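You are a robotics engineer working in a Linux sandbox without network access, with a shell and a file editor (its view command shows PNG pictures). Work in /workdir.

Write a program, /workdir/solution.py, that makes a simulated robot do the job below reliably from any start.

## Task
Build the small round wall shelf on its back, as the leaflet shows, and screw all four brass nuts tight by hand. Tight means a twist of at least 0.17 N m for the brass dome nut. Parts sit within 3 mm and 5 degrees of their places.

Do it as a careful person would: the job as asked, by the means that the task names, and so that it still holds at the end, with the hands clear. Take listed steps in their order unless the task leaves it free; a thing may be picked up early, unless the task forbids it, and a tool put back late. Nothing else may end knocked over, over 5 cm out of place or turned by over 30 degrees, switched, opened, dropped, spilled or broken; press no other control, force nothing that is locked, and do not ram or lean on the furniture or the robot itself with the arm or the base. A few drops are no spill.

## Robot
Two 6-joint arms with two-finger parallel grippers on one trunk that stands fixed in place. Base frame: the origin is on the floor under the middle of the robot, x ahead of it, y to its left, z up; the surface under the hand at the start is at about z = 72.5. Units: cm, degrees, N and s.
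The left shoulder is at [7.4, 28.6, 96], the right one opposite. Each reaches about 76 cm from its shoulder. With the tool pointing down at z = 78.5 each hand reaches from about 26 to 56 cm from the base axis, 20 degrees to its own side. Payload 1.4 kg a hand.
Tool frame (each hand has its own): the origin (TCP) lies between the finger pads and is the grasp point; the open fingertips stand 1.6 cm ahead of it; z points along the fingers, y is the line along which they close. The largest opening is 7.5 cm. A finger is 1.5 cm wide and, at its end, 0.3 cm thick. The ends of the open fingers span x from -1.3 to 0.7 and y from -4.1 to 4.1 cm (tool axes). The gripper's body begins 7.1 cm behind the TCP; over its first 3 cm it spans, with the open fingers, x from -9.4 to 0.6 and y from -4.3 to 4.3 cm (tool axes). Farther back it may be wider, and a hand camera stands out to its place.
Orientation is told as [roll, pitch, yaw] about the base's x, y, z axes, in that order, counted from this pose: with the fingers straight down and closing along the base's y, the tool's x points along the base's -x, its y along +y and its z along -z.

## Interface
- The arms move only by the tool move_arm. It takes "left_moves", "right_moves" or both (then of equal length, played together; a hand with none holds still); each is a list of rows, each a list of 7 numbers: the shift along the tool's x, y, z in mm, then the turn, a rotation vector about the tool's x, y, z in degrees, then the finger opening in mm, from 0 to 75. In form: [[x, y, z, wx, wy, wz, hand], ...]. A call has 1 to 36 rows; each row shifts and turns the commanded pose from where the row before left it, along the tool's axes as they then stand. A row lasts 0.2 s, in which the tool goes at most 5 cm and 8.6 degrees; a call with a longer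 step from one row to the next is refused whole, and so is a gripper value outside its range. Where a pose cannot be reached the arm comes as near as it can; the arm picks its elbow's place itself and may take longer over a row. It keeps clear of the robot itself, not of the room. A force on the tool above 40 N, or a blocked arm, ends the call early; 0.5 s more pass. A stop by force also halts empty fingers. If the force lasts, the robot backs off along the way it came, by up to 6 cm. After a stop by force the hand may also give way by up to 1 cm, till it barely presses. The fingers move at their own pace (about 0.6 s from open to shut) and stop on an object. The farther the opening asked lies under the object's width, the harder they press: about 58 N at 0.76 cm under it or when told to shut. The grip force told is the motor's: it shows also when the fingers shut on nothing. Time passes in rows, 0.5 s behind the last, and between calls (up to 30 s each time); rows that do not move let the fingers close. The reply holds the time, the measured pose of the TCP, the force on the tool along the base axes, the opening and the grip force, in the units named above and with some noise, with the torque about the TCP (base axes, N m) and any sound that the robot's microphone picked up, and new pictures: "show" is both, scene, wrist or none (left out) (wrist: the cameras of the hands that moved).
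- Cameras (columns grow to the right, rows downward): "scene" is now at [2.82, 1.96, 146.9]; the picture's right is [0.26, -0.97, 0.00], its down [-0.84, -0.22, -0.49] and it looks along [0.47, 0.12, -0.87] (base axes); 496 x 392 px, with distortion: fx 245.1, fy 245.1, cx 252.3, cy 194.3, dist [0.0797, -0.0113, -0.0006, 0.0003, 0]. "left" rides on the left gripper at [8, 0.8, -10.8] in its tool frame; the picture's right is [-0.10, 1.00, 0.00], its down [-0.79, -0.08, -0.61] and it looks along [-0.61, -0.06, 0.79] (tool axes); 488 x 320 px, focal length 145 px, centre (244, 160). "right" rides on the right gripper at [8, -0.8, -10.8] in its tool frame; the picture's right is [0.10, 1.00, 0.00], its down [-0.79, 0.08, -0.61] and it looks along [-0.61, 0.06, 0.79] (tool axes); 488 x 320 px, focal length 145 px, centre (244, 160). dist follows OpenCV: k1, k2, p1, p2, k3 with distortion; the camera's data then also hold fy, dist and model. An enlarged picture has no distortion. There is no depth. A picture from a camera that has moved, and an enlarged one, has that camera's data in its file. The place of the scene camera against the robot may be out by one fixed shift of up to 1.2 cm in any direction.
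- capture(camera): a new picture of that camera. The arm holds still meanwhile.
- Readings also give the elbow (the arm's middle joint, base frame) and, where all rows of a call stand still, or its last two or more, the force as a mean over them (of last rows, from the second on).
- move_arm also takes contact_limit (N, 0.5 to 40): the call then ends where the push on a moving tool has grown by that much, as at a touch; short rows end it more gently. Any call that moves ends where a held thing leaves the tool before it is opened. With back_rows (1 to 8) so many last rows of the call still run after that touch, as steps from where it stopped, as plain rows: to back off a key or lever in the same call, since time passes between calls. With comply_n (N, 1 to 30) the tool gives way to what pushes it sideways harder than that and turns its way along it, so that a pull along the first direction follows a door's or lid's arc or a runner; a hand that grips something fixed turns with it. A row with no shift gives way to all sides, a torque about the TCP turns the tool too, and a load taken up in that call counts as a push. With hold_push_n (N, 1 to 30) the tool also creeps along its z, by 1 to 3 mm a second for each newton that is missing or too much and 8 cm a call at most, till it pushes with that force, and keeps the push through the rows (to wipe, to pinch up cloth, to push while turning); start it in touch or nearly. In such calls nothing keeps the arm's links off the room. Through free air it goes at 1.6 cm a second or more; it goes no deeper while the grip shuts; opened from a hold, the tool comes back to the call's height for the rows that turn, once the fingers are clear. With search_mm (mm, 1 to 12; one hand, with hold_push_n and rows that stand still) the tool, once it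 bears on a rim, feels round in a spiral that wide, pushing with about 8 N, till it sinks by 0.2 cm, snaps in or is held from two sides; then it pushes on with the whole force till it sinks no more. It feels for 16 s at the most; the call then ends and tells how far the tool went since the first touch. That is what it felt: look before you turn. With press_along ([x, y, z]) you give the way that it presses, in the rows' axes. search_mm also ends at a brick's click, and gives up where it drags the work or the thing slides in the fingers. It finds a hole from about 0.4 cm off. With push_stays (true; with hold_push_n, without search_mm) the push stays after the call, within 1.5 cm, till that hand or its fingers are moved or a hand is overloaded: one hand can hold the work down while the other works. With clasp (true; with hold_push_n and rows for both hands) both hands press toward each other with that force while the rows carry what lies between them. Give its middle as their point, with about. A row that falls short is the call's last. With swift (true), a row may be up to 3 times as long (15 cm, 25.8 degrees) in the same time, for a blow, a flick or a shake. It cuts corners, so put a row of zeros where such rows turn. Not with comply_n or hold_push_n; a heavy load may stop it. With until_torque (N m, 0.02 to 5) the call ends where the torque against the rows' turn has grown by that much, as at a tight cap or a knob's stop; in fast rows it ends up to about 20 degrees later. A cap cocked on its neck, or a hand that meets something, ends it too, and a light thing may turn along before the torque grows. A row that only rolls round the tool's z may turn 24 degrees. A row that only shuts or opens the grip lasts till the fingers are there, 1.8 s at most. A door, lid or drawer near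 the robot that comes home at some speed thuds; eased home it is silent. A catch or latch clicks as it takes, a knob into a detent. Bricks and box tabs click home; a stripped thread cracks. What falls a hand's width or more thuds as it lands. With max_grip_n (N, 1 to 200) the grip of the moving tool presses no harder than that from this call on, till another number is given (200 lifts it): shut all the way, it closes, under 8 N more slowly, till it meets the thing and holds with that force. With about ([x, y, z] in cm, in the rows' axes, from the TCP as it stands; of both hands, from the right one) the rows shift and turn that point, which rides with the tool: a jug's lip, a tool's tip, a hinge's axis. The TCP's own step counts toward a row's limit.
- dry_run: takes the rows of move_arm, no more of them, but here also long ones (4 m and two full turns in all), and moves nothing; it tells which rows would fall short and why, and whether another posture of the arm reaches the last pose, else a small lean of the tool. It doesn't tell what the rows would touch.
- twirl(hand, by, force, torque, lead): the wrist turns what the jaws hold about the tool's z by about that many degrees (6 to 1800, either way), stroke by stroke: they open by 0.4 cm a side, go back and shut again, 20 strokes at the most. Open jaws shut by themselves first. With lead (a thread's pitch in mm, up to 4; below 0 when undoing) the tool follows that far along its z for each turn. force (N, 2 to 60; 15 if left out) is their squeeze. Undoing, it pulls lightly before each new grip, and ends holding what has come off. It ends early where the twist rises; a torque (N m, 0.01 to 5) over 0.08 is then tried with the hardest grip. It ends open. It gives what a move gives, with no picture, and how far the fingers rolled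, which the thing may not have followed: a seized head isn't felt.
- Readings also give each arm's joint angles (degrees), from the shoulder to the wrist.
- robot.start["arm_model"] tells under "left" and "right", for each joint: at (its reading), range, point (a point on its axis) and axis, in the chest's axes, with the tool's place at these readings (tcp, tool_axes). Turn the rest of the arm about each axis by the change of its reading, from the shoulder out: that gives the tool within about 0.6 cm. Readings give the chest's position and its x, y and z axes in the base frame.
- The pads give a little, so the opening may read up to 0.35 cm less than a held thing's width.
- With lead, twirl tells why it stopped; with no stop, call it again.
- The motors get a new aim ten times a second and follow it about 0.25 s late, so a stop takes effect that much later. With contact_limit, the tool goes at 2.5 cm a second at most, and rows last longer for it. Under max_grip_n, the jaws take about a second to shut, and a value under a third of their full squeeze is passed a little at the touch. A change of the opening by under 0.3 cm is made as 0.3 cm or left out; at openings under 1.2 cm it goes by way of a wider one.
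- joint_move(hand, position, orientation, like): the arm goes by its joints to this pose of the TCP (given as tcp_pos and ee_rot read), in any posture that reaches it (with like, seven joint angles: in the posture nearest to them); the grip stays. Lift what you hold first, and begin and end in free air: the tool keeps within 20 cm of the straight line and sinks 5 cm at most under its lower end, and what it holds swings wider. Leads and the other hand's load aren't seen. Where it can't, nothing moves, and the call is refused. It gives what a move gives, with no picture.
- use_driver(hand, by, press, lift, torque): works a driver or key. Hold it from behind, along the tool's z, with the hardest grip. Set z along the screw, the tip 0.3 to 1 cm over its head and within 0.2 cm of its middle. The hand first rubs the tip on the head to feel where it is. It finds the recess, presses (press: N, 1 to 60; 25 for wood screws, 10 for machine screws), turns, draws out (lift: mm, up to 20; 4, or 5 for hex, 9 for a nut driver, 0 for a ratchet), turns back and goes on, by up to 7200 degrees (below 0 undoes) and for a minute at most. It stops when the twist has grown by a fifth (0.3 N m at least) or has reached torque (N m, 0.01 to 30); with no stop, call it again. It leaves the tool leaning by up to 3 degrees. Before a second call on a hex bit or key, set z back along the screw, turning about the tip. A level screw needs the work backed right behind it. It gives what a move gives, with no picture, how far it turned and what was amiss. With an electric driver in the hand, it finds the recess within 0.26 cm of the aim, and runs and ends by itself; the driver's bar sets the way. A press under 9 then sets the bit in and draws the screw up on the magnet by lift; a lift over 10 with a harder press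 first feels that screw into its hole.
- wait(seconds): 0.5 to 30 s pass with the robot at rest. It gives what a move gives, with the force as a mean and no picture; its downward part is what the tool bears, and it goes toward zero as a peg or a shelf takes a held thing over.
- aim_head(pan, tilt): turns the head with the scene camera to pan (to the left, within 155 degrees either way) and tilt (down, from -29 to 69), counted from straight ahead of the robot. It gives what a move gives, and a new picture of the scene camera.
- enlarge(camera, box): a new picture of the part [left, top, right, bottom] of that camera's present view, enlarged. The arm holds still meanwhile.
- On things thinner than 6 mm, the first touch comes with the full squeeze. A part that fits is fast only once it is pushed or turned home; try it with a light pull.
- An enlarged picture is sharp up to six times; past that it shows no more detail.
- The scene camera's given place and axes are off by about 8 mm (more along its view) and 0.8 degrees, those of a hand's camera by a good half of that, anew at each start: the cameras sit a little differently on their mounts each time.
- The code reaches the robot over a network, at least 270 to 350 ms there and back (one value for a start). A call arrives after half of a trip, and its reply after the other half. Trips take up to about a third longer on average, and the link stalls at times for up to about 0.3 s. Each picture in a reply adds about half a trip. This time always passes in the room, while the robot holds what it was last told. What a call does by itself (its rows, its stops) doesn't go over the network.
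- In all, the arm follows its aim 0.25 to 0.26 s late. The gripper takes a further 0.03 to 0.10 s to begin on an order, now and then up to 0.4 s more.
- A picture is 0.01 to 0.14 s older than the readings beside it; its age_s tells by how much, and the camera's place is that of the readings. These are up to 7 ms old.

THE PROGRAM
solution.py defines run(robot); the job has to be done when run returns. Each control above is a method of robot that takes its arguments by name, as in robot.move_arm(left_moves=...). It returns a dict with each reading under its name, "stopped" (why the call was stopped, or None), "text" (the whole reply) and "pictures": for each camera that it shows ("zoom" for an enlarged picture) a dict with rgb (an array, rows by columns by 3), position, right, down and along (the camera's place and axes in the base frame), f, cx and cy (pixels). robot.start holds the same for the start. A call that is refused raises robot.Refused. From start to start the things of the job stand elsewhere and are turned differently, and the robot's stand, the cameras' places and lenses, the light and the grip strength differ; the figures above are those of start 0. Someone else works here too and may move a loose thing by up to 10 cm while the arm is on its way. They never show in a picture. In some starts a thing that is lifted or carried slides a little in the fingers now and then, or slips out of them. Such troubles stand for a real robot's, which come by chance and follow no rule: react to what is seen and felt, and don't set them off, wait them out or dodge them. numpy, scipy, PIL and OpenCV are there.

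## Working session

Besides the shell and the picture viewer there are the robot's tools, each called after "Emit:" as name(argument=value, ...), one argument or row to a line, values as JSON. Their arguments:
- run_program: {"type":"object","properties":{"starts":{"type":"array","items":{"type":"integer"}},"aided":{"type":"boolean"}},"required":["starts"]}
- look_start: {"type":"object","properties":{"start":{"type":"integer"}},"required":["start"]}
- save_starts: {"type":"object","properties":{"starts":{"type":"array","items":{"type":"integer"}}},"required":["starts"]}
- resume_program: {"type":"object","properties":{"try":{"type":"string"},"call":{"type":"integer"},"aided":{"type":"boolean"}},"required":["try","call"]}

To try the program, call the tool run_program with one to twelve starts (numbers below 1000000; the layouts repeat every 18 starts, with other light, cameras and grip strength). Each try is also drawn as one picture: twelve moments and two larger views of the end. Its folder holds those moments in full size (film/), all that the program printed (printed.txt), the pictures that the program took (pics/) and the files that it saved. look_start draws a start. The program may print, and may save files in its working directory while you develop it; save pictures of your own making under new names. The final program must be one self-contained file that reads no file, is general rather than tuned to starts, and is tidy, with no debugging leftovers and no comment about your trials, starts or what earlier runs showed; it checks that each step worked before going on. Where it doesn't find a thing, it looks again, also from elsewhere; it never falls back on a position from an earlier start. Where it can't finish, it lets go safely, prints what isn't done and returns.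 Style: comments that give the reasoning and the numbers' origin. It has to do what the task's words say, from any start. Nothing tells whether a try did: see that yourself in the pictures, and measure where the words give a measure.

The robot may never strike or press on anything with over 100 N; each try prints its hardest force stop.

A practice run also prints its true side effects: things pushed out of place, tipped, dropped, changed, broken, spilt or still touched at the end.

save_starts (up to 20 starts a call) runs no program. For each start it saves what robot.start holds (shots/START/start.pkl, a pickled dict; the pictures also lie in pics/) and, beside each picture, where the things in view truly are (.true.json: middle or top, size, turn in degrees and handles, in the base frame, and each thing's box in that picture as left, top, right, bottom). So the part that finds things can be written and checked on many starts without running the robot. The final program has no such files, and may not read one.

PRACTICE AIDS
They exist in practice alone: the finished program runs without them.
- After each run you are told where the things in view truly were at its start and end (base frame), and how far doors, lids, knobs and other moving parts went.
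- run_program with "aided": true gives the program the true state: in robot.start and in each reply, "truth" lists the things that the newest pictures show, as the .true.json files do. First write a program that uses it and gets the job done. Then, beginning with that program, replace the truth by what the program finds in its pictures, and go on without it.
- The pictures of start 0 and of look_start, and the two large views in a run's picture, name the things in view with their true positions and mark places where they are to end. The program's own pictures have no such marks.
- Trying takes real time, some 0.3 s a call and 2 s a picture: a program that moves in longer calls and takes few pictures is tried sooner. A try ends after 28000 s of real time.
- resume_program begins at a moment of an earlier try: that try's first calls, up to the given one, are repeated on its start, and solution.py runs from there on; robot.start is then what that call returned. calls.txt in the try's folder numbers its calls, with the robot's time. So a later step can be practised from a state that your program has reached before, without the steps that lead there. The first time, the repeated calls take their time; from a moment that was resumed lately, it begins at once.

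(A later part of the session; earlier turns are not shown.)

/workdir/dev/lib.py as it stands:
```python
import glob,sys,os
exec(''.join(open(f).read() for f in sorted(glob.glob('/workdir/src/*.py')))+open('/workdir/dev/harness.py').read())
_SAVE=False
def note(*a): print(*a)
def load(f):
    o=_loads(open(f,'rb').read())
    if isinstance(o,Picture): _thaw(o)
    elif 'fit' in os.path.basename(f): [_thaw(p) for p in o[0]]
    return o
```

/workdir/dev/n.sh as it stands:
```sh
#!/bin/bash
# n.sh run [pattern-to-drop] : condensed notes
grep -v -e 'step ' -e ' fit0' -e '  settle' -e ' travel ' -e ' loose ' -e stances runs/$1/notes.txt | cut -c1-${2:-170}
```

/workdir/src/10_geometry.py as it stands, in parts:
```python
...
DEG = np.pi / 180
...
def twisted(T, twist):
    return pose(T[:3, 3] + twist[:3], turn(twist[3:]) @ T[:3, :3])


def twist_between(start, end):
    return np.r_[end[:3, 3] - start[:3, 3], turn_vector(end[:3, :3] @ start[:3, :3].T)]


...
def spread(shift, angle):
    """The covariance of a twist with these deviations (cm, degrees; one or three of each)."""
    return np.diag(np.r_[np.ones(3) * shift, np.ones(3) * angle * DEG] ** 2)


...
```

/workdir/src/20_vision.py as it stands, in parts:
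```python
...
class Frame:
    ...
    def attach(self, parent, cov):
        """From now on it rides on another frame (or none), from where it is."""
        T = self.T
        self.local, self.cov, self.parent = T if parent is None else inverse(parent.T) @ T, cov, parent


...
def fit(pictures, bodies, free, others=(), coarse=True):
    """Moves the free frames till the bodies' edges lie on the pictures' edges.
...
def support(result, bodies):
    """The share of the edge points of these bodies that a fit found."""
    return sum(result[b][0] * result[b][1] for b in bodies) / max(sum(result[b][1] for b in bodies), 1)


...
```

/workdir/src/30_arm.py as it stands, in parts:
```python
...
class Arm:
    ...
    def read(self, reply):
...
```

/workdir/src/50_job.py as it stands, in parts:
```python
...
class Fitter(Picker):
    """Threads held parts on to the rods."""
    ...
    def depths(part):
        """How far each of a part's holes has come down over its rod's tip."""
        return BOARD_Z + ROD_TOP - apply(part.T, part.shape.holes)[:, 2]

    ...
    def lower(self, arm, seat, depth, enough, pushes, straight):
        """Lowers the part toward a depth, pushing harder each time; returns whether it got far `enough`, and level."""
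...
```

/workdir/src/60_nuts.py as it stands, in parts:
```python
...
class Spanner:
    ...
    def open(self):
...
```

```bash
cd /workdir; grep -v -e 'step ' -e '  settle' runs/026_start19/notes.txt | sed -n '/grip 92/,/TROUBLE/p' | head -22 | cut -c1-190; grep -A3 -e '^#3[4-7] ' runs/026_start19/calls.log | cut -c1-260; grep -e '^#3[4-7] ' -e '^right_w' -e '^right_g' runs/026_start19/calls.log | grep -A3 '^#3[4-7]'
```

```text
[28 55s 59] grip 92 1.6 [ 0.   -2.    8.94] [ 0.    0.91 -0.42] [ 12.22  26.77 143.7  -54.05 101.     4.79]
[28 55s 59] travel right [ 12.2   15.71 142.24 -41.57 100.98   4.78] room 2.8 5
[30 60s 62] fit0030_021 0.2s 0.64/14 0.47/64 0.68/25 1.00/20 0.92/38 | [-0.05  0.   -0.08 -0.03  0.2   0.04] [-0.01 -0.01 -0.    0.   -0.    0.01]
[33 65s 66] fit0033_022 0.2s 0.46/81 0.61/129 0.90/39 0.88/65 | [ 0.11 -0.03  0.01  0.09  0.05 -0.02] [ 0.05 -0.    0.    0.    0.    0.  ]
[35 70s 70] width 1.37
[36 70s 71] fit0036_023 0.2s 0.40/83 0.59/91 1.00/30 0.94/54 | [-0.04  0.02 -0.04  0.    0.07  0.04] [-0.04 -0.02  0.08 -0.18 -0.06 -0.1 ]
[37 73s 76] STOPPED stopped in row 6 (right hand): the held thing left the tool; the commanded pose is now the measured one t: 73.0
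left_tcp_pos: [22.27, 58.0, 98.57]
left_ee_rot: [1.0, -2.4, 40.6]
left_wrist_force: [-0.9, 0.8, -0.8]
left_moment: [0.01, 0.04, -0.02]
left_width: 2.03
left_gripper_force: 0.1
left_joint angles: [-57.5, 18.4, 0.0, 81.5, 77.5, 90.2, -16.8]
left_elbow: [11.59, 38.71, 121.1]
right_tcp_pos: [50.
[37 73s 76] TROUBLE the long plank Dropped('a part slipped out of the fingers')
[47 80s 93] grip 92 1.6 [ 0.   -2.    8.94] [ 0.    0.91 -0.42] [ 12.22  27.23 142.74 -53.91 100.97   4.7 ]
[47 80s 93] travel right [ 12.15   7.51 137.59 -28.91 100.91   4.67] room 3.1 15
[49 92s 97] fit0049_033 0.2s 0.86/129 0.83/53 0.64/86 0.88/33 0.94/144 0.91/170 | [-0.   -0.11 -0.01 -0.06  0.01 -0.17] [-0.    0.01 -0.   -0.    0.   -0.01]
[49 92s 101] grip 92 1.6 [ 0.   -2.    8.94] [ 0.    0.91 -0.42] [ 12.33  27.24 142.72 -53.91 100.91   4.73]
[49 92s 101] travel right [ 12.3   16.43 141.2  -41.5  100.88   4.72] room 2.8 5
#34 move_arm {'right_moves': 3}
t: 67.5
left_tcp_pos: [22.27, 58.01, 98.57]
left_ee_rot: [1.0, -2.4, 40.7]
--
#35 move_arm {'right_moves': 5}
t: 69.8
left_tcp_pos: [22.27, 58.01, 98.56]
left_ee_rot: [1.0, -2.4, 40.7]
--
#36 enlarge {'camera': 'right', 'box': [0, 0, 488, 320]}
1.00 times; it has an f, cx and cy of its own
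#37 move_arm {'right_moves': 11}
t: 73.0
left_tcp_pos: [22.27, 58.0, 98.57]
left_ee_rot: [1.0, -2.4, 40.6]
#34 move_arm {'right_moves': 3}
right_wrist_force: [0.9, 0.5, -1.3]
right_width: 4.54
right_gripper_force: 0.2
#35 move_arm {'right_moves': 5}
right_wrist_force: [-0.4, 0.5, -0.1]
right_width: 1.37
right_gripper_force: 52.2
#36 enlarge {'camera': 'right', 'box': [0, 0, 488, 320]}
#37 move_arm {'right_moves': 11}
right_wrist_force: [0.5, 0.9, 0.3]
right_width: 0.0
right_gripper_force: 40.3
```

```bash
cd /workdir; for s in 19 20 23; do echo == $s; grep -v -e 'step ' -e '  settle' runs/026_start$s/notes.txt | sed -n '/CHECKPOINT the front hoop/,/TROUBLE/p' | grep -v -e ' loose' | tail -16 | cut -c1-250; done
```

```text
== 19
[497 797s 1042] travel right [-6.84 41.77 88.65 35.05 89.92 -0.02] room 2.5 11
[499 800s 1045] fit0499_174 0.2s 0.96/82 0.92/125 | [ 0.    0.04  0.03  0.02 -0.02  0.08]
[499 800s 1045] fit0499_175 0.1s 0.86/65 | [ 0.1  -0.02 -0.01 -0.01  0.17  0.  ]
[499 800s 1045] identify nut 0.86 tilt 0 [ 50.47 -35.79  74.01] [0. 0. 1.]
[499 800s 1045] direct right yaw -7 lean 35 cost 26
[499 800s 1045] travel right [ -6.77  33.43 117.6   -5.32  90.27   0.12] room 2.9 8
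[501 805s 1048] fit0501_176 0.2s 0.68/158 0.85/13 0.95/58 | [-0.13 -0.13 -0.08 -0.04  0.21 -0.17] [-0.01 -0.01  0.02 -0.05  0.02  0.  ]
[504 809s 1051] fit0504_177 0.2s 0.43/148 0.97/29 0.89/56 | [-0.02  0.04 -0.03  0.03  0.06  0.06] [ 0.01  0.01 -0.   -0.02 -0.04  0.  ]
[508 817s 1061] width 2.32
[509 817s 1062] fit0509_178 0.2s 0.62/126 0.56/25 0.90/30 | [-0.1  -0.06 -0.06 -0.03  0.18 -0.08] [-0.05  0.    0.01  0.05 -0.1  -0.04]
[509 817s 1062] in hand [0.13 0.   1.45] height -0.03 tilt 0.3
[510 820s 1067] travel right [ 17.8   55.46  40.68  65.23  55.97 -61.62] room 2.6 22
[514 827s 1077] fit0514_179 1.0s 0.60/1334 0.56/108 0.47/51 0.58/36 0.59/39 0.35/2796 0.32/439 0.76/471 0.89/320 0.64/413 0.70/37 0.76/21 0.52/31 0.77/75 | [ 0.04  0.    0.05  0.41  0.1  -0.1 ] [ 0.04 -0.02 -0.12 -0.05 -0.66  0.03] [-0.01 -0.03  0.  
[514 827s 1081] fit0514_180 1.1s 0.62/1333 0.61/108 0.45/51 0.75/36 0.62/39 0.36/2795 0.31/442 0.86/472 0.92/320 0.55/413 0.74/38 0.67/21 0.55/31 0.87/77 | [ 0.02 -0.05  0.03  0.48  0.03  0.03] [-0.03 -0.01 -0.08 -0.12 -2.81  0.08] [-0.02 -0.06  0.  
[514 827s 1084] fit0514_181 1.1s 0.64/1338 0.60/108 0.45/51 0.81/36 0.54/39 0.38/2788 0.33/440 0.86/473 0.93/320 0.53/413 0.66/38 0.71/21 0.42/31 0.89/80 | [-0.   -0.09  0.03  0.51 -0.07  0.04] [-0.06 -0.01 -0.04 -0.02 -3.35  0.02] [-0.02 -0.06  0.  
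[514 827s 1084] TROUBLE the far right nut Trouble('the part or the back hoop is not where it was')
== 20
[488 802s 1059] travel right [-7.46 38.35 94.91 34.38 89.45 -3.58] room 2.5 11
[490 806s 1061] fit0490_164 0.1s 0.97/90 0.93/123 | [-0.01  0.03 -0.04  0.07  0.03 -0.05]
[490 806s 1062] fit0490_165 0.1s 0.92/66 | [-0.23  0.02 -0.01  0.03  0.09  0.  ]
[490 806s 1062] identify nut 0.92 tilt 0 [ 47.41 -34.73  74.01] [ 0. -0.  1.]
[490 806s 1062] direct right yaw -7 lean 40 cost 28
[490 806s 1062] travel right [ -7.51  29.75 128.19 -15.29  89.39  -3.67] room 2.7 10
[492 810s 1065] fit0492_166 0.2s 0.63/182 0.89/57 0.88/58 | [-0.07  0.03 -0.01 -0.03  0.09  0.04] [-0.01 -0.05  0.02 -0.01  0.02 -0.  ]
[494 814s 1068] fit0494_167 0.2s 0.49/163 0.96/47 0.92/52 | [-0.02  0.01 -0.01  0.01  0.04  0.02] [ 0.   -0.01  0.   -0.04  0.02 -0.  ]
[496 818s 1071] width 2.34
[497 818s 1071] fit0497_168 0.2s 0.58/144 0.93/46 0.94/32 | [-0.   -0.12  0.02 -0.07 -0.   -0.14] [-0.02  0.01  0.    0.02  0.01 -0.02]
[497 818s 1071] in hand [0.27 0.01 1.3 ] height 0.04 tilt 0.2
[498 821s 1074] travel right [ 16.76  58.2   37.3   67.22  52.25 -65.52] room 2.6 22
[502 827s 1083] fit0502_169 1.0s 0.70/1015 0.55/108 0.75/36 0.76/54 0.35/2753 0.41/519 0.95/298 0.73/265 0.72/395 0.58/33 0.77/22 0.84/31 0.94/82 | [-0.02 -0.09 -0.28  0.1   0.32 -0.12] [ 0.   -0.01 -0.02  0.04 -0.55 -0.03] [-0.   -0.02  0.   -0.    
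[502 827s 1084] fit0502_170 1.0s 0.69/1021 0.55/108 0.75/36 0.80/54 0.36/2755 0.43/524 0.95/298 0.86/265 0.73/395 0.52/33 0.50/22 0.81/31 0.93/85 | [-0.05 -0.13 -0.29  0.14  0.28 -0.15] [-0.03 -0.01 -0.02  0.09 -2.02 -0.07] [-0.02 -0.05 -0.    0.    
[502 827s 1086] fit0502_171 1.1s 0.69/1036 0.53/108 0.78/36 0.83/54 0.37/2755 0.44/524 0.95/298 0.90/265 0.65/395 0.58/33 0.41/22 0.71/31 0.85/92 | [-0.1  -0.14 -0.3   0.16  0.24 -0.22] [-0.05 -0.01  0.01  0.09 -2.32 -0.09] [-0.05 -0.04 -0.    0.01  
[502 827s 1086] TROUBLE the far right nut Trouble('the part or the back hoop is not where it was')
== 23
[521 859s 1172] DIP to 0.7 push 2 [0.15] rel [ 0.06 -0.12  0.18  0.01 -0.46] lack [ 0.1   0.61 -0.09  0.12 -0.07  0.02]
[524 863s 1183] fit0524_201 0.4s 0.85/675 0.76/42 0.87/1187 0.33/60 0.94/236 0.86/455 0.79/191 0.80/35 0.48/23 0.82/40 | [ 0.01  0.02  0.02  0.04 -0.04  0.01] [ 0.   -0.   -0.   -0.03 -0.07  0.01] [-0.    0.   -0.   -0.    0.    0.01]
[524 863s 1183] DIP to 0.7 push 4 [0.15] rel [ 0.06 -0.12  0.24  0.06 -0.46] lack [ 0.01  0.65 -0.08  0.03 -0.    0.01]
[527 867s 1194] fit0527_202 0.4s 0.82/674 0.74/42 0.88/1188 0.28/60 0.94/237 0.87/455 0.77/190 0.80/35 0.48/23 0.80/40 | [ 0.04  0.01  0.01  0.03 -0.07 -0.03] [ 0.   -0.   -0.   -0.03 -0.06  0.01] [-0. -0.  0.  0.  0. -0.]
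[527 867s 1195] DIP to 0.7 push 5 [0.15] rel [ 0.06 -0.12  0.31  0.12 -0.48] lack [-0.    0.72 -0.17  0.03  0.05  0.02]
[527 867s 1195] SNAG 0.0
[531 871s 1207] fit0531_203 0.8s 0.79/1513 0.70/46 0.82/1745 0.69/177 0.92/241 0.82/727 0.76/326 0.72/54 0.70/37 0.87/84 | [ 0.13 -0.07 -0.08  0.06 -0.01 -0.15] [ 0.   -0.01 -0.01  0.05 -0.1  -0.02] [ 0.    0.    0.   -0.   -0.   -0.05]
[535 877s 1219] fit0535_204 0.4s 0.82/636 0.75/4 0.72/72 0.85/1271 0.35/66 0.93/240 0.85/418 0.71/191 0.71/35 0.48/23 0.88/40 | [-0.05  0.07  0.05  0.02 -0.07  0.11] [-0.    0.   -0.   -0.02 -0.04  0.01] [ 0.    0.   -0.   -0.    0.    0.03]
[538 880s 1223] fit0538_205 0.4s 0.80/637 0.50/4 0.71/72 0.88/1233 0.44/70 0.91/246 0.85/423 0.65/175 0.72/36 0.39/23 0.90/40 | [-0.02 -0.01 -0.03 -0.06  0.03  0.03] [ 0.    0.   -0.   -0.02 -0.03  0.01] [ 0.    0.01 -0.    0.    0.   -0.01]
[538 880s 1223] pre [ 0.01  0.01 -0.13 -0.49 -0.77 -2.03] bias [-0.14 -0.65  0.8  -0.2  -0.22  0.15]
[541 884s 1233] fit0541_206 0.4s 0.88/635 0.83/42 0.89/1216 0.39/61 0.91/225 0.81/418 0.79/193 0.81/36 0.43/23 0.75/40 | [-0.08 -0.01  0.   -0.1   0.07  0.04] [ 0.03 -0.    0.01 -0.02 -0.03  0.01] [-0.    0.01 -0.    0.    0.    0.03]
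[541 884s 1234] DIP to 0.7 push 2 [0.2] rel [ 0.02 -0.06  0.32  0.91  2.09] lack [ 0.05  0.42  0.24  0.05 -0.07  0.12]
[549 898s 1261] fit0549_207 1.1s 0.47/1586 0.00/36 0.37/1490 0.17/180 0.92/246 0.32/717 0.28/348 0.25/51 0.13/30 0.11/132 | [ 0.29  0.16 -0.08  0.11 -0.28 -0.71] [ 0.01 -0.   -0.23  0.01  0.03 -0.  ] [-0.04 -0.09  0.    0.   -0.   -0.02]
[549 898s 1263] fit0549_208 1.1s 0.56/1605 0.12/41 0.56/1517 0.69/163 0.94/249 0.29/616 0.30/322 0.14/51 0.18/38 0.14/125 | [-0.01 -0.   -0.04 -0.05 -0.03  0.02] [ 0.15  0.15  0.05 -0.01  0.07  0.  ] [-0.55 -0.34 -0.   -0.    0.    0.77]
[549 898s 1265] fit0549_209 1.1s 0.80/1705 0.70/57 0.80/1548 0.53/163 0.93/249 0.70/584 0.84/351 0.55/40 0.78/51 0.25/108 | [ 0.05  0.01 -0.03 -0.04 -0.09  0.37] [-0.61  0.05 -0.7  -0.02  0.13 -0.  ] [-0.55 -0.35 -0.01 -0.    0.    5.67]
[549 898s 1266] TROUBLE the far right nut Trouble('the part or the back hoop is not where it was')
```

```bash
cd /workdir; for s in 19 20 21; do echo == $s; dev/n.sh 026_start$s 150 | sed -n '/CHECKPOINT the near left spacer/,/CHECKPOINT the front hoop/p' | grep -v -e ' fit[0-9]' -e '^left_' -e '^right_' | head -30; done
```

```text
== 19
[443 707s 885] CHECKPOINT the near left spacer
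[443 707s 885] grip -6 0 [-7.    0.23  1.2 ] [ 0.   -0.26 -0.97] [ -12.24   41.03  100.46   43.4    75.14 -101.97]
[445 715s 890] grip -6 0 [-7.    0.23  1.2 ] [ 0.   -0.26 -0.97] [ -12.39   41.37   99.22   44.72   75.36 -101.45]
[450 724s 899] width 1.48
[453 728s 908] grip is [ 0.03 -0.    0.07  0.35 -0.12 -0.29]
[476 762s 973] pre [ 0.04  0.   -0.05 -0.14 -0.1   0.21] bias [-0.23 -0.45 -0.54 -0.67 -0.33 -0.07]
[479 766s 984] DIP to 0.9 push 4 [ 0.03 -0.07  0.07 -0.02] rel [ 0.03  0.04  0.24 -0.09 -0.04] lack [-0.05  1.    0.1  -0.07 -0.21 -0.07]
[482 770s 994] DIP to 0.9 push 8 [0.53 0.58 0.55 0.6 ] rel [ 0.03  0.01 -0.14  0.05  0.07] lack [ 0.05  0.48 -0.01  0.19 -0.21  0.11]
[485 774s 1004] SLIDE to 1.4 push 4 [1.01 1.13 1.13 1.23] rel [ 0.02  0.01 -0.32 -0.4  -0.13] lack [-0.1   0.28  0.48 -0.56 -0.08  0.28]
[488 778s 1014] SLIDE to 1.9 push 4 [1.01 1.18 1.13 1.28] rel [ 0.01  0.01 -0.45 -0.4  -0.09] lack [-0.08  0.93  0.08 -0.52 -0.01  0.21]
[491 782s 1025] SLIDE to 1.9 push 8 [1.72 1.62 1.85 1.76] rel [ 0.01  0.02  0.25 -0.52 -0.07] lack [-0.12  0.08  0.2  -0.3  -0.44  0.04]
[495 786s 1034] LEFT [ 0.01  0.03 -0.05 -0.45 -0.28  0.5 ]
[495 786s 1034] CHECKPOINT the front hoop
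== 20
[436 712s 930] CHECKPOINT the near left spacer
[436 712s 930] grip -6 0 [-7.    0.23  1.2 ] [ 0.   -0.26 -0.97] [ -13.06   42.66   97.25   46.54   73.85 -101.66]
[438 721s 935] grip -6 0 [-7.    0.23  1.2 ] [ 0.   -0.26 -0.97] [ -13.2    42.27   97.59   46.64   73.48 -101.17]
[443 730s 945] width 1.47
[446 734s 953] grip is [-0.01 -0.   -0.15 -0.2   0.01 -0.1 ]
[470 769s 991] pre [-0.02  0.02  0.02  0.25 -0.12  0.06] bias [ 0.2  -0.93 -0.64 -0.42  0.28  0.16]
[473 773s 999] DIP to 0.9 push 4 [0.13 0.12 0.14 0.13] rel [ 0.04  0.02  0.02  0.08 -0.05] lack [-0.07  0.8   0.1  -0.06 -0.22 -0.06]
[476 777s 1010] DIP to 0.9 push 8 [0.23 0.23 0.29 0.29] rel [ 0.06  0.02  0.   -0.11 -0.05] lack [ 0.03  0.68  0.03  0.08 -0.18 -0.03]
[479 782s 1022] DIP to 0.9 push 12 [0.26 0.22 0.37 0.34] rel [ 0.06  0.02  0.08 -0.38 -0.05] lack [-0.04  0.62  0.08 -0.01 -0.08 -0.02]
[482 786s 1037] DIP to 0.9 push 16 [1.58 1.6  1.89 1.91] rel [ 0.08  0.04 -0.02 -1.32  0.56] lack [-0.01 -0.93  0.09  0.5  -0.49 -0.06]
[486 792s 1050] LEFT [ 0.05  0.01  0.1  -0.04 -1.39  0.26]
[486 792s 1050] CHECKPOINT the front hoop
== 21
[520 798s 1180] CHECKPOINT the near left spacer
[520 798s 1180] grip -2 0 [5.   0.23 1.2 ] [ 0.   -0.26 -0.97] [ -11.89   42.55   96.64   42.91   74.14 -107.31]
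[522 807s 1186] grip -1 0 [5.   0.23 1.2 ] [ 0.   -0.26 -0.97] [ -12.05   42.16   97.11   42.24   74.31 -107.52]
[527 816s 1195] width 1.46
[530 820s 1202] grip is [-0.   -0.01 -0.01 -0.07  0.09  0.24]
[541 838s 1223] pre [ 0.05  0.   -0.   -0.28 -0.65 -0.04] bias [-0.2  -0.7  -0.46  0.1  -0.22  0.09]
[544 842s 1231] DIP to 0.9 push 4 [ 0.24  0.1   0.05 -0.07] rel [-0.08  0.01  0.37  0.87  0.05] lack [ 0.09  1.07 -0.07  0.04  0.04  0.02]
[547 845s 1243] DIP to 0.9 push 8 [ 0.44  0.24  0.07 -0.1 ] rel [-0.08  0.02  0.49  1.68  0.1 ] lack [ 0.04  0.99 -0.16  0.23  0.11 -0.02]
[550 850s 1257] DIP to 0.9 push 12 [ 1.35  0.61  0.51 -0.1 ] rel [-0.1   0.    1.75  3.76  0.26] lack [ 0.11  0.06  0.26 -0.02  0.46 -0.  ]
[550 850s 1257] SNAG 0.0
[598 921s 1474] pre [ 0.02 -0.   -0.11 -6.86  0.04  0.55] bias [ 0.1  -1.91 -0.67 -0.24 -3.81  1.46]
[601 926s 1487] DIP to 0.9 push 4 [ 0.69 -1.32  0.49 -1.2 ] rel [ 0.07 -0.07  5.2   0.41 -0.42] lack [ 0.37  1.31 -0.08  0.33  1.37 -0.08]
[601 926s 1487] SNAG 0.0
[613 946s 1543] TROUBLE the front hoop Trouble('the part or the back hoop is not where it was')
[613 946s 1543] TROUBLE the front hoop Trouble("a place is out of the left arm's reach")
[613 946s 1543] TROUBLE the front hoop Trouble("a place is out of the left arm's reach")
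[613 946s 1543] TROUBLE the front hoop Trouble("a place is out of the left arm's reach")
[613 946s 1543] Traceback (most recent call last):
  File "solution.py", line 2120, in run
    try: dev_run(_R, job)
         ~~~~~~~^^^^^^^^^
  File "solution.py", line 2126, in dev_run
    j.clear_hands(); j.photo(None, outline_points(j.hoop, j.front)); print('LEFT', left)
    ~~~~~~~~~~~~~^^
  File "solution.py", line 2008, in clear_hands
    self.put_back(arm)
    ~~~~~~~~~~~~~^^^^^
  File "solution.py", line 2016, in put_back
    self.travel(arm, arm.solve(shifted(arm.taken_from @ inverse(part.local), 4.5 * Z)))
    ~~~~~~~~~~~^^^^^^^^^^^^^^^^^^^^^^^^^^^^^^^^^^^^^^^^^^^^^^^^^^^^^^^^^^^^^^^^^^^^^^^^
```

```bash
cd /workdir/runs; ls 026_start20/fit048*jpg 026_start20/fit050*jpg; grep -e 'fit048' 026_start20/notes.txt | cut -c1-330; grep -A1 'CHECKPOINT the front' 026_start20/notes.txt; sed -n '/CHECKPOINT the front/,+6p' 026_start20/notes.txt | cut -c1-200; python3 -c "
import cv2,glob,numpy as np
a=cv2.imread(glob.glob('026_start20/fit0486*jpg')[0]); b=cv2.imread(sorted(glob.glob('026_start20/fit0502*jpg'))[0])
b=b[:,-976:]
cv2.imwrite('/tmp/a.png',cv2.resize(np.hstack([a,b]),None,fx=.66,fy=.66,interpolation=cv2.INTER_AREA))"
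```

```text
026_start20/fit0482_161.jpg
026_start20/fit0482_162.jpg
026_start20/fit0486_163.jpg
026_start20/fit0502_169.jpg
026_start20/fit0502_170.jpg
026_start20/fit0502_171.jpg
026_start20/fit0504_172.jpg
026_start20/fit0509_173.jpg
026_start20/fit0509_174.jpg
026_start20/fit0509_175.jpg
026_start20/fit0509_176.jpg
[482 786s 1035] fit0482_161 0.5s 0.86/800 0.61/46 0.80/49 0.70/20 0.50/1540 0.59/189 0.90/274 0.84/256 0.74/170 0.75/28 0.75/16 0.78/18 | [-0.04 -0.08 -0.02 -0.03  0.02 -0.05] [-0.05 -0.01 -0.03 -0.05 -0.42 -0.04] [ 0.01 -0.01  0.   -0.   -0.   -0.02]
[482 786s 1037] fit0482_162 0.7s 0.85/841 0.57/46 0.72/53 0.90/20 0.58/1546 0.61/178 0.90/274 0.83/243 0.74/172 0.73/33 0.75/16 0.85/13 | [-0.04 -0.13 -0.01 -0.03 -0.02 -0.12] [ 0.04  0.01  0.11 -1.63 -1.08 -0.17] [ 0.01 -0.01  0.   -0.   -0.   -0.05]
[486 792s 1050] fit0486_163 0.7s 0.86/861 0.81/42 0.74/53 0.95/20 0.67/1590 0.71/171 0.91/288 0.87/293 0.71/168 0.76/34 0.79/19 0.80/15 | [ 0.07  0.03  0.04 -0.06 -0.03  0.09] [ 0.05  0.01  0.1  -0.04 -1.39  0.26] [ 0.    0.01  0.   -0.   -0.   -0.02]
[486 792s 1050] CHECKPOINT the front hoop
[486 792s 1053] stances right (0, -1) {30: (29, 26, 90), 35: (32, 26, 90), 40: (28, 26, 120), 45: (31, 26, 120)}
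[486 792s 1050] CHECKPOINT the front hoop
[486 792s 1053] stances right (0, -1) {30: (29, 26, 90), 35: (32, 26, 90), 40: (28, 26, 120), 45: (31, 26, 120)}
[487 792s 1055] loose n0.94(59.1,-33.9) n0.94(54.4,-34.7) n0.93(47.4,-34.7) n0.91(40.5,-34.9)
[487 792s 1056] travel left [-57.7  19.   82.   77.   90.  -17. ] room 2.9 21
[488 802s 1059] travel right [-7.46 38.35 94.91 34.38 89.45 -3.58] room 2.5 11
[490 806s 1061] fit0490_164 0.1s 0.97/90 0.93/123 | [-0.01  0.03 -0.04  0.07  0.03 -0.05]
[490 806s 1061] loose n0.92(54.3,-34.7) n0.92(47.5,-34.7) n0.94(59.1,-33.9) n0.91(40.5,-34.9)
```

View /tmp/a.png

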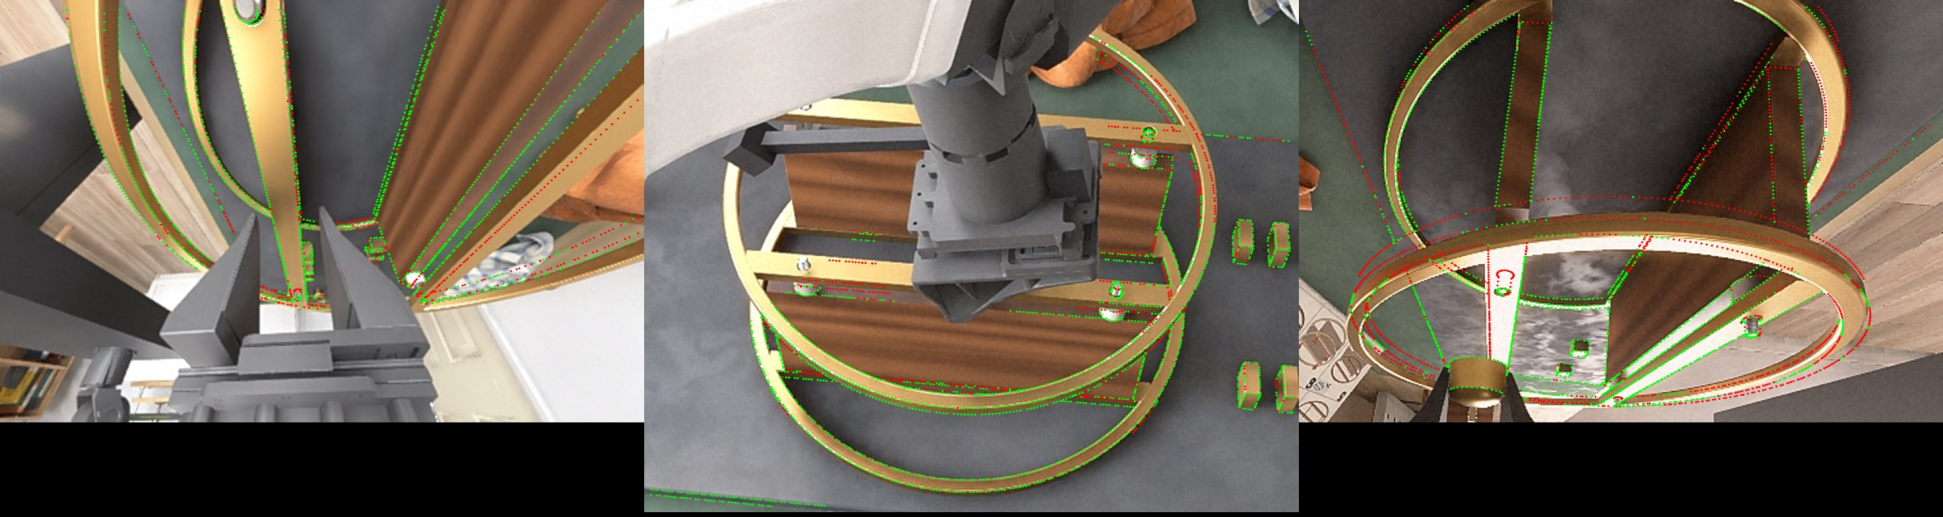

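```bash
cd /workdir/runs; python3 - <<'E'
import re,glob
for d in sorted(glob.glob('026_start*')):
    cur=[];out=[]
    for l in open(d+'/notes.txt'):
        m=re.search(r'(DIP|SLIDE) to (\S+) push (\S+) \[(.*?)\]',l)
        if m:
            v=[float(x) for x in m[4].split()]
            cur.append((m[1][0].lower()+m[3]+':' )+'/'.join('%.2f'%x if abs(x)<2 else '%.0f'%x for x in v))
        elif 'SNAG' in l: cur.append('SNAG')
        elif 'TROUBLE' in l or 'CHECKPOINT' in l:
            name=re.search(r'(TROUBLE|CHECKPOINT) (.*?)( Tro| Drop|$)',l.strip())
            if cur and ('spacer' in name[2]): print(d[9:],name[1][0],name[2][4:-7],' '.join(cur)[:260])
            cur=[]
E
```

```text
19 C far right d0:0.34 s0:1.12 s0:1.79 s0:3
19 C near right d0:0.57 s0:0.71 s2:0.69 s4:0.69 SNAG d0:1.30 s0:2 s0:3
19 C far left d0:0.77 s0:1.55 s0:1.92 s0:3
19 C near left d0:0.63 s0:1.46 s0:2 s0:3
20 C far right d0:0.04 d2:0.78 s0:1.68 s0:3
20 C near right d0:0.72 s0:1.73 s0:3 s0:3
20 C far left d0:0.06 d2:0.79 s0:0.76 s2:0.77 s4:3
20 C near left d0:0.69 s0:0.72 s2:0.74 s4:0.75 SNAG d0:-0.12 d2:-0.13 d4:-0.12 SNAG d0:0.70 s0:0.75 s2:2 s0:3
21 C far right d0:0.69 s0:0.97 s0:1.90 s0:3
21 C near right d0:0.73 s0:1.69 s0:3
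21 C far left d0:0.73 s0:1.34 s0:2 s0:3
21 C near left d0:0.67 s0:0.68 s2:1.67 s0:2 s0:3
22 C far right d0:0.72 s0:1.37 s0:2 s0:3
22 C near right d0:0.67 s0:1.54 s0:2 s0:3
22 C far left d0:0.72 s0:1.63 s0:3
22 C near left d0:0.68 s0:1.52 s0:2 s0:3
23 C far right d0:0.50 s0:0.70 s2:0.69 s4:0.68 SNAG d0:1.04 s0:2 s0:3
23 C near right d0:-0.13 d2:-0.15 d4:-0.15 SNAG d0:0.66 s0:1.84 s0:3
23 C far left d0:0.61 s0:1.84 s0:3
23 C near left d0:0.72 s0:1.61 s0:3
24 T far right d0:-0.07 d2:-0.07 d4:1.31 s0:1.58 s0:1.68 s2:1.72 s4:1.86 s0:1.85 s2:2 s0:2 s2:3
24 T far right d0:0.73 s0:0.72 s2:0.71 s4:0.72 SNAG d0:0.72 d2:0.74 d4:0.75 SNAG d0:0.74 d2:0.74 d4:0.74 SNAG d0:0.72 d2:0.72 d4:0.73 SNAG d0:0.75 d2:0.76 d4:0.77 SNAG d0:0.74 d2:0.76 d4:0.76 SNAG d0:0.74 d2:0.73 d4:0.72 SNAG d0:0.72 d2:0.73 d4:0.73 SNAG
24 T far right d0:0.70 s0:0.71 s2:0.71 s4:0.71 SNAG d0:0.73 d2:0.73 d4:0.73 SNAG d0:0.73 d2:0.73 d4:0.74 SNAG d0:0.72 d2:0.73 d4:0.73 SNAG d0:0.74 d2:0.75 d4:0.74 SNAG d0:0.73 d2:0.72 d4:0.72 SNAG d0:0.75 d2:0.76 d4:0.80 SNAG d0:0.75 d2:0.76 d4:0.78 SNAG
24 C far right d0:0.80 s0:1.69 s0:2 s0:3
24 C near right d0:0.80 s0:0.82 s2:0.81 s4:0.81 SNAG d0:1.79 s0:3
24 C far left d0:0.65 s0:1.27 s0:1.72 s0:2 s0:3
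27 C far right d0:0.70 s0:1.64 s0:2 s0:3
27 C near right d0:0.72 s0:0.74 s2:0.74 s4:0.73 SNAG d0:1.67 s0:3
27 C far left d0:0.30 s0:0.68 s0:0.68 s2:0.68 s4:0.68 SNAG d0:1.18 s0:2 s0:3
27 C near left d0:0.74 s0:1.39 s0:2 s0:3
29 C far right d0:0.72 s0:1.58 s0:2 s0:3
29 C near right d0:0.66 s0:1.60 s0:3
29 C far left d0:0.72 s0:1.54 s0:2 s0:3
32 C far right d0:0.71 s0:1.55 s0:2 s0:3
32 C near right d0:0.59 s0:0.68 s2:0.68 s4:0.68 SNAG d0:1.29 s0:2 s0:3
32 C far left d0:0.61 s0:0.80 s2:0.78 s4:0.77 SNAG d0:1.60 s0:3
32 C near left d0:0.72 s0:1.84 s0:3
33 C far right d0:0.66 s0:0.66 s2:1.93 s0:3
33 C near right d0:0.72 s0:0.74 s2:1.73 s0:2 s0:3
33 C far left d0:0.58 s0:1.26 s0:1.91 s0:3
34 C far right d0:0.68 s0:1.51 s0:2 s0:3
34 C near right d0:-0.11 d2:-0.12 d4:-0.12 SNAG d0:-0.09 d2:-0.10 d4:-0.10 SNAG d0:-0.09 d2:-0.09 d4:-0.08 SNAG d0:-0.08 d2:-0.08 d4:-0.08 SNAG d0:-0.00 d2:1.16 s0:2 s0:3
34 C far left d0:0.74 s0:1.62 s0:3
34 C near left d0:-0.09 d2:-0.09 d4:-0.08 SNAG d0:-0.08 d2:-0.08 d4:-0.08 SNAG d0:-0.07 d2:-0.08 d4:-0.07 SNAG d0:-0.08 d2:-0.08 d4:-0.08 SNAG d0:0.70 s0:1.20 s0:2 s0:3
```

```bash
cd /workdir/runs; cat > ../dev/fits.py <<'E'
import re,glob,sys
for d in sorted(glob.glob('/workdir/runs/'+sys.argv[1]+'_start*')):
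    cur=[];out=[]
    for l in open(d+'/notes.txt'):
        m=re.search(r'(DIP|SLIDE) to (\S+) push (\S+) \[(.*?)\]',l)
        if m:
            v=[float(x) for x in m[4].split()]
            if min(v)<3: cur.append((m[1][0].lower()+m[3]+':' )+'/'.join('%.1f'%x if len(v)>1 else '%.2f'%x for x in v))
        elif 'SNAG' in l: cur.append('SNAG')
        elif 'TROUBLE' in l or 'CHECKPOINT' in l:
            name=re.search(r'(TROUBLE|CHECKPOINT) (.*?)( Tro| Drop|$)',l.strip())
            if cur and (sys.argv[2] in name[2]): print(d.split('start')[1],name[1][0],name[2][4:],' '.join(cur)[:int(sys.argv[3]) if len(sys.argv)>3 else 260])
            cur=[]
E
python3 ../dev/fits.py 026 plank; python3 ../dev/fits.py 026 hoop 420;  python3 ../dev/fits.py 026 nut 200
```

```text
19 C long plank d0:0.4/0.2 d2:1.1/1.0 s0:1.9/1.8 s0:2.3/2.2
19 C short plank d0:0.7/0.7 s0:1.4/1.3 s0:1.9/1.8 s0:2.5/2.4
20 C long plank d0:0.7/0.7 s0:1.3/1.4 s0:2.0/2.0
20 C short plank d0:0.6/0.7 s0:1.6/1.7 s0:2.5/2.5
21 C long plank d0:0.9/0.9 s0:2.0/2.1 SNAG SNAG SNAG SNAG
21 C short plank d0:0.7/0.9 s0:0.8/0.7 s2:1.0/1.0 s4:0.8/1.7 SNAG d0:1.1/1.4 s0:2.2/2.2
22 C long plank d0:0.5/0.7 s0:2.0/2.1
22 C short plank d0:0.5/0.7 s0:1.3/1.4 s0:2.1/2.1
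23 C long plank d0:0.4/0.6 s0:1.7/1.9
23 C short plank d0:0.5/0.4 s0:0.8/0.8 s0:0.8/0.8 s2:0.8/1.5
24 C long plank d0:1.0/1.1 s0:1.6/1.5 s0:2.6/2.6
24 C short plank d0:0.6/0.6 s0:1.3/1.3 s0:2.1/2.1
27 C long plank d0:0.4/0.4 s0:1.4/1.4 s0:2.8/2.8
27 C short plank d0:0.4/0.5 s0:1.9/1.9 s0:3.0/3.1
29 C long plank d0:0.6/0.6 s0:1.3/1.3 s0:2.1/2.1
29 C short plank d0:0.6/0.8 s0:1.6/1.7 s0:2.4/2.4
32 C long plank d0:0.8/0.9 s0:1.6/1.6 s0:2.4/2.4
32 C short plank d0:0.6/0.7 s0:1.7/1.8 s0:2.4/2.3
33 C long plank d0:0.6/0.6 s0:0.8/0.7 s2:0.8/0.8 s4:0.8/1.7 SNAG d0:1.0/1.2 d2:1.4/1.8 s0:2.4/2.5
33 C short plank d0:0.5/0.7 s0:1.5/1.6 s0:2.6/2.6
34 C long plank d0:0.5/0.7 s0:1.4/1.6 s0:2.1/2.3
34 C short plank d0:0.6/0.7 s0:1.5/1.5 s0:2.4/2.4
19 C front hoop d4:0.0/-0.1/0.1/-0.0 d8:0.5/0.6/0.6/0.6 s4:1.0/1.1/1.1/1.2 s4:1.0/1.2/1.1/1.3 s8:1.7/1.6/1.9/1.8
20 C front hoop d4:0.1/0.1/0.1/0.1 d8:0.2/0.2/0.3/0.3 d12:0.3/0.2/0.4/0.3 d16:1.6/1.6/1.9/1.9
21 T front hoop d4:0.2/0.1/0.1/-0.1 d8:0.4/0.2/0.1/-0.1 d12:1.4/0.6/0.5/-0.1 SNAG d4:0.7/-1.3/0.5/-1.2 SNAG
22 T front hoop d4:0.5/0.5/0.4/0.4 s4:0.5/0.6/0.4/0.5 s8:0.9/1.0/0.7/0.8 s4:0.8/0.9/0.8/0.8 s8:0.9/0.9/0.8/0.8 s12:1.1/1.1/1.0/1.0 s16:1.5/1.3/1.1/0.9 SNAG d4:0.9/0.8/0.9/0.9 d8:1.5/1.4/1.3/1.2 d12:1.6/1.5/1.3/1.2 d16:1.6/1.6/1.3/1.2 SNAG d4:0.6/1.0/0.7/1.0 d8:0.9/1.1/0.8/1.1 d12:1.6/1.6/1.4/1.4 d16:1.6/1.6/1.4/1.4 SNAG d4:1.1/0.7/1.3/0.9 d8:1.4/0.6/1.6/1.0 SNAG d4:0.9/0.5/1.3/0.9 d8:1.0/0.4/1.3/0.9 SNAG
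22 C front hoop d4:0.2/0.3/0.2/0.3 d8:0.7/0.7/0.4/0.4 s4:0.5/0.5/0.4/0.4 s8:0.5/0.5/0.4/0.4 s12:1.0/0.8/0.8/0.7 s4:1.2/1.0/1.3/1.1 s4:1.4/0.7/1.4/0.8 s8:1.3/0.7/1.3/0.8 s12:1.3/1.1/1.4/1.2 s16:1.4/1.1/1.4/1.2 SNAG d4:1.0/0.4/1.2/0.8 d8:1.7/1.6/1.8/1.7
23 C front hoop d4:0.3/0.2/0.0/-0.1 d8:0.5/0.3/0.1/-0.1 d12:1.0/0.7/0.3/0.0 SNAG d4:0.2/0.2/0.2/0.2 d8:0.5/0.3/0.3/0.1 d12:1.6/1.5/0.9/0.9 s4:1.2/1.3/1.2/1.2 s4:1.3/1.3/1.2/1.2 s8:1.3/1.3/1.2/1.2 s12:1.6/1.6/1.6/1.6
27 T front hoop d4:0.2/0.1/0.2/0.2 d8:0.4/0.1/0.6/0.3 d12:1.3/0.7/1.6/1.0 s4:1.3/0.7/1.6/1.1 s8:1.4/1.2/1.6/1.5 s4:1.4/1.3/1.6/1.5 s8:1.4/1.3/1.6/1.5 s12:1.4/1.3/1.6/1.5 s16:1.4/1.4/1.6/1.6 SNAG d4:1.1/1.4/1.0/1.2 d8:1.5/1.4/1.4/1.4 d12:1.6/1.5/1.6/1.5 d16:1.6/1.5/1.6/1.6 SNAG d4:1.5/1.5/1.4/1.4 d8:1.6/1.5/1.6/1.5 d12:1.6/1.5/1.6/1.5 d16:1.6/1.5/1.6/1.6 SNAG d4:1.6/1.4/1.3/1.2 d8:1.6/1.3/1.4/1.2 d12:1.6/1.5/1.6/1.5 d16:1.6/1.5/1.6/1
32 C front hoop d4:0.2/0.1/0.3/0.2 d8:0.7/0.8/0.8/0.8 s4:0.7/0.8/0.8/0.9 s8:0.7/0.8/0.8/1.0 s12:0.7/1.3/1.1/1.6 SNAG d4:0.1/0.4/0.1/0.4 d8:1.6/1.7/1.6/1.6
34 T front hoop d4:0.2/0.3/0.2/0.2 d8:0.6/0.4/0.2/0.1 d12:1.1/0.5/0.5/-0.1 SNAG d4:-0.0/0.5/0.5/0.9 SNAG d4:-0.4/0.4/-0.3/0.4 d8:-0.2/0.2/-0.3/0.1 d12:-0.1/-0.1/-0.1/-0.1 d16:-0.1/-0.1/-0.1/-0.1 SNAG d4:1.2/-0.4/0.8/-0.6 SNAG
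22 C far right nut d2:0.16 d4:0.16 d5:0.16 SNAG d2:0.17 d4:0.17 d5:0.16 SNAG d2:-0.12 d4:-0.12 d5:-0.12 SNAG d2:0.12 d4:0.15 d5:0.15 SNAG d2:0.01 d4:0.09 d5:0.53
22 T near right nut d2:0.16 d4:0.15 d5:0.15 SNAG d2:0.14 d4:0.14 d5:0.14 SNAG d2:0.12 d4:0.11 d5:0.11 SNAG d2:0.10 d4:0.09 d5:0.10 SNAG d2:0.10 d4:0.08 d5:0.09 SNAG d2:0.07 d4:0.06 d5:0.06 SNAG d2:0.08 d4:0.07 d5:0.06 SN
22 T near right nut d2:0.07 d4:0.07 d5:0.06 SNAG d2:0.07 d4:0.07 d5:0.07 SNAG d2:0.06 d4:0.06 d5:0.06 SNAG d2:0.05 d4:0.05 d5:0.05 SNAG d2:0.05 d4:0.05 d5:0.05 SNAG d2:0.05 d4:0.05 d5:0.05 SNAG d2:0.07 d4:0.07 d5:0.06 SN
22 T near right nut d2:0.14 d4:0.14 d5:0.14 SNAG d2:0.13 d4:0.13 d5:0.13 SNAG d2:0.12 d4:0.11 d5:0.11 SNAG d2:0.12 d4:0.12 d5:0.12 SNAG d2:0.10 d4:0.10 d5:0.09 SNAG d2:0.10 d4:0.10 d5:0.10 SNAG d2:0.08 d4:0.07 d5:0.07 SN
22 T near right nut d2:0.14 d4:0.13 d5:0.13 SNAG d2:0.13 d4:0.13 d5:0.13 SNAG d2:0.11 d4:0.11 d5:0.11 SNAG d2:0.11 d4:0.11 d5:0.12 SNAG d2:0.11 d4:0.10 d5:0.11 SNAG d2:0.11 d4:0.10 d5:0.10 SNAG d2:0.07 d4:0.08 d5:0.08 SN
23 T far right nut d2:0.15 d4:0.15 d5:0.15 SNAG d2:0.20
32 C far right nut d2:0.25
32 C near right nut d2:0.21
32 C far left nut d2:0.09 d4:0.09 d5:0.09 SNAG d2:0.10 d4:0.10 d5:0.10 SNAG d2:0.09 d4:0.29
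32 C near left nut d2:0.00 d4:0.22
```

```bash
cd /workdir; cat > dev/refit.py <<'E'
exec(open('/workdir/dev/lib.py').read())
import copy
def refit(f, n=8):
    best=[]
    for k in range(n):
        pictures,bodies,free,others,coarse=load(f)
        if len(free)<3: return
        tool,part,hoop=free
        rng=np.random.default_rng(k)
        if k:
            part.attach(None, spread([.1,.1,.3],[1.5,1.5,.3]))
            part.local=twisted(part.local, rng.standard_normal(6)*np.array([.05,.05,.3,1.5*DEG,1.5*DEG,0])*(k>1))
            tool.cov=tool.cov+spread(.05,.15)
        r=fit(pictures,bodies,free,others,coarse or k>0)
        rel=twist_between(hoop.T,part.T)/[1,1,1,DEG,DEG,DEG]
        best.append((r[part][0],k,Fitter.depths(part)+0,rel[[0,1,3,4,5]],support(r,bodies)))
    b=max(best,key=lambda x:x[0])
    print(os.path.basename(f)[:11],'was %.2f'%best[0][0],best[0][2],'| best %.2f'%b[0],b[2],b[3])
if __name__=='__main__':
    d=sys.argv[1]
    for f in sorted(glob.glob('/workdir/runs/%s/fit*.pkl'%d)):
        if int(sys.argv[2])<=int(os.path.basename(f)[3:7])<=int(sys.argv[3]): refit(f)
E
(python3 dev/refit.py 026_start20 470 486 > /tmp/r20 & python3 dev/refit.py 026_start19 476 495 > /tmp/r19; wait); cat /tmp/r20; echo; cat /tmp/r19
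```

```text
fit0470_157 was 0.93 [-0.56 -0.36 -0.45 -0.28] | best 0.93 [-0.57 -0.36 -0.46 -0.28] [ 0.04 -0.06 -0.56 -0.31 -0.08]
fit0473_158 was 0.93 [0.13 0.12 0.14 0.13] | best 0.93 [0.12 0.13 0.14 0.14] [ 0.01  0.01 -0.02  0.07 -0.08]
fit0476_159 was 0.93 [0.23 0.23 0.29 0.29] | best 0.93 [0.22 0.23 0.28 0.29] [ 0.02  0.02 -0.03 -0.14 -0.07]
fit0479_160 was 0.93 [0.26 0.22 0.37 0.34] | best 0.93 [0.25 0.22 0.37 0.34] [ 0.03  0.02  0.08 -0.44 -0.06]
fit0482_161 was 0.50 [1.69 1.45 1.66 1.45] | best 0.91 [0.67 0.63 1.57 1.54] [ 0.04  0.03  0.13 -4.17 -0.16]
fit0482_162 was 0.58 [1.58 1.6  1.89 1.91] | best 0.90 [0.67 0.62 1.57 1.53] [ 0.04  0.03  0.16 -4.18 -0.1 ]
fit0486_163 was 0.67 [1.46 1.48 1.78 1.8 ] | best 0.90 [0.71 0.67 1.52 1.49] [ 0.03  0.02  0.13 -3.77 -0.1 ]

fit0476_167 was 0.61 [-0.58 -0.52 -0.47 -0.42] | best 0.91 [-0.07  0.34 -0.36 -0.02] [-0.02 -0.11 -1.05  1.66 -0.02]
fit0479_168 was 0.62 [ 0.03 -0.07  0.07 -0.02] | best 0.90 [0.22 0.51 0.06 0.31] [ 0.   -0.03 -0.77  0.97 -0.01]
fit0482_169 was 0.89 [0.53 0.58 0.55 0.6 ] | best 0.90 [0.54 0.61 0.56 0.62] [ 0.01  0.01 -0.2   0.04  0.03]
fit0485_170 was 0.57 [1.01 1.13 1.13 1.23] | best 0.90 [0.34 0.83 0.82 1.23] [ 0.01 -0.01 -1.25 -1.98  0.18]
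fit0488_171 was 0.61 [1.01 1.18 1.13 1.28] | best 0.90 [0.34 0.82 0.81 1.21] [ 0.   -0.01 -1.22 -1.95  0.21]
fit0491_172 was 0.56 [1.72 1.62 1.85 1.76] | best 0.89 [0.92 1.   1.53 1.59] [ 0.01  0.05 -0.19 -2.73  0.24]
fit0495_173 was 0.59 [1.62 1.79 1.72 1.86] | best 0.89 [0.92 0.98 1.51 1.57] [-0.01  0.05 -0.15 -2.69  0.28]
```

```bash
cd /workdir; for s in 33 32; do echo == $s; grep -B2 STOPPED runs/026_start$s/notes.txt | grep -v -e '^left_' -e '^right_' | cut -c1-330 | head -9; done; echo; dev/n.sh 026_start29 170 | sed -n '/CHECKPOINT the far left spacer/,/TROUBLE/p' | grep -v ' fit[0-9]' | head -24; echo; grep -e ' loose' runs/026_start29/notes.txt | sed -n '1,3p;$p' | cut -c1-200
```

```text
== 33
[282 450s 587] in hand [ 0.15 -0.01  1.43] height 0.08 tilt 0.1
[283 453s 590] travel right [ 37.81   4.04 156.19  -1.71  78.57 -25.38] room 3.6 30
[284 458s 594] STOPPED None t: 458.1
--
[371 650s 801] relay right yaw -71 lean 25 cost 57 to [ 24.91 -15.31  73.4 ] [ 0.16  0.39 -0.91]
[371 650s 802] travel right [ -0.3    4.21 154.43  13.87 114.99  71.21] room 3.9 28
[372 658s 805] STOPPED None t: 657.9
--
[380 671s 823] relay right yaw -71 lean 25 cost 57 to [ 24.91 -15.31  73.4 ] [ 0.16  0.39 -0.91]
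== 32
[606 1058s 1546]    settle [ 0.03 -0.08  0.05 -0.03 -0.11  0.5 ]
[612 1077s 1582]    settle [-0.1  -0.05 -0.1  -0.07  0.15 -0.18]
[614 1080s 1589] STOPPED stopped in row 3 (right hand): the torque grew by the amount asked; the commanded pose is now the measured one t: 1080.0
--
[745 1328s 2016]    settle [-0.06 -0.08  0.01 -0.08 -0.03 -0.13]
[752 1350s 2066]    settle [-0.03 -0.03  0.03  0.09  0.08  0.09]
[754 1362s 2100] STOPPED stopped in row 26 (right hand): the torque grew by the amount asked; the commanded pose is now the measured one t: 1362.2
--
[988 1787s 2820]    settle [ 0.25  0.04  0.16  0.23 -0.45  0.29]

[304 538s 720] CHECKPOINT the far left spacer
[308 552s 731] identify spacer 0.97 tilt 0 [ 40.35 -31.16  73.91] [0. 0. 1.]
[308 552s 744] relay right yaw -92 lean 5 cost 91 to [ 34.69 -21.46  73.4 ] [ 0.08 -0.02 -1.  ]
[315 574s 757] width 1.48
[316 574s 758] in hand [-0.03  0.01  1.51] height -0.01 tilt 0.2
[325 597s 780] identify spacer 0.96 tilt 0 [ 34.73 -21.49  73.91] [ 0. -0.  1.]
[325 597s 789] relay right yaw 2 lean 10 cost 61 to [ 34.69 -21.46  73.4 ] [ 0.17 -0.04 -0.98]
[331 615s 799] width 1.45
[332 615s 800] in hand [ 0.07 -0.    1.44] height 0.01 tilt 0.3
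[341 636s 819] identify spacer 0.96 tilt 0 [ 34.77 -21.35  73.91] [0. 0. 1.]
[341 636s 827] relay right yaw 2 lean 10 cost 63 to [ 34.69 -21.46  73.4 ] [ 0.17 -0.04 -0.98]
[347 654s 837] width 1.4
[348 654s 838] in hand [ 0.12 -0.01  1.42] height 0.01 tilt 0.3
[357 674s 858] identify spacer 0.97 tilt 0 [ 34.75 -21.44  73.91] [0. 0. 1.]
[357 674s 869] relay right yaw 2 lean 10 cost 63 to [ 34.69 -21.46  73.4 ] [ 0.17 -0.04 -0.98]
[363 693s 879] width 1.48
[364 693s 880] in hand [ 0.18 -0.01  1.46] height 0.02 tilt 0.3
[373 714s 898] identify spacer 0.95 tilt 0 [ 34.73 -21.45  73.91] [0. 0. 1.]
[373 714s 905] relay right yaw 2 lean 10 cost 62 to [ 34.69 -21.46  73.4 ] [ 0.17 -0.04 -0.98]
[379 732s 915] width 1.45
[380 732s 916] in hand [ 0.04 -0.    1.4 ] height 0.01 tilt 0.3
[389 752s 935] identify spacer 0.96 tilt 0 [ 34.76 -21.53  73.9 ] [0. 0. 1.]
[389 752s 943] relay right yaw 1 lean 10 cost 63 to [ 34.69 -21.46  73.4 ] [ 0.17 -0.04 -0.98]
[394 769s 954] width 1.38

[117 184s 230] loose s0.63(19.8,-31.9)
[119 194s 235] loose n0.92(27.0,-36.9) s0.83(19.5,-31.7)
[139 238s 297] loose n0.90(31.5,-40.4) n0.90(42.6,-38.8) n0.90(26.7,-37.7) n0.89(37.4,-40.1) s0.88(43.7,-41.4) s0.82(35.8,-32.6) s0.80(51.0,-36.1) s0.69(40.5,-31.3) s1.00(42.0,-40.6)
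[1205 2681s 2689] loose s0.81(34.7,-21.5) n0.99(31.5,-40.4) n0.98(26.7,-37.7) n0.63(37.2,-39.9) n0.91(42.6,-38.8)
```

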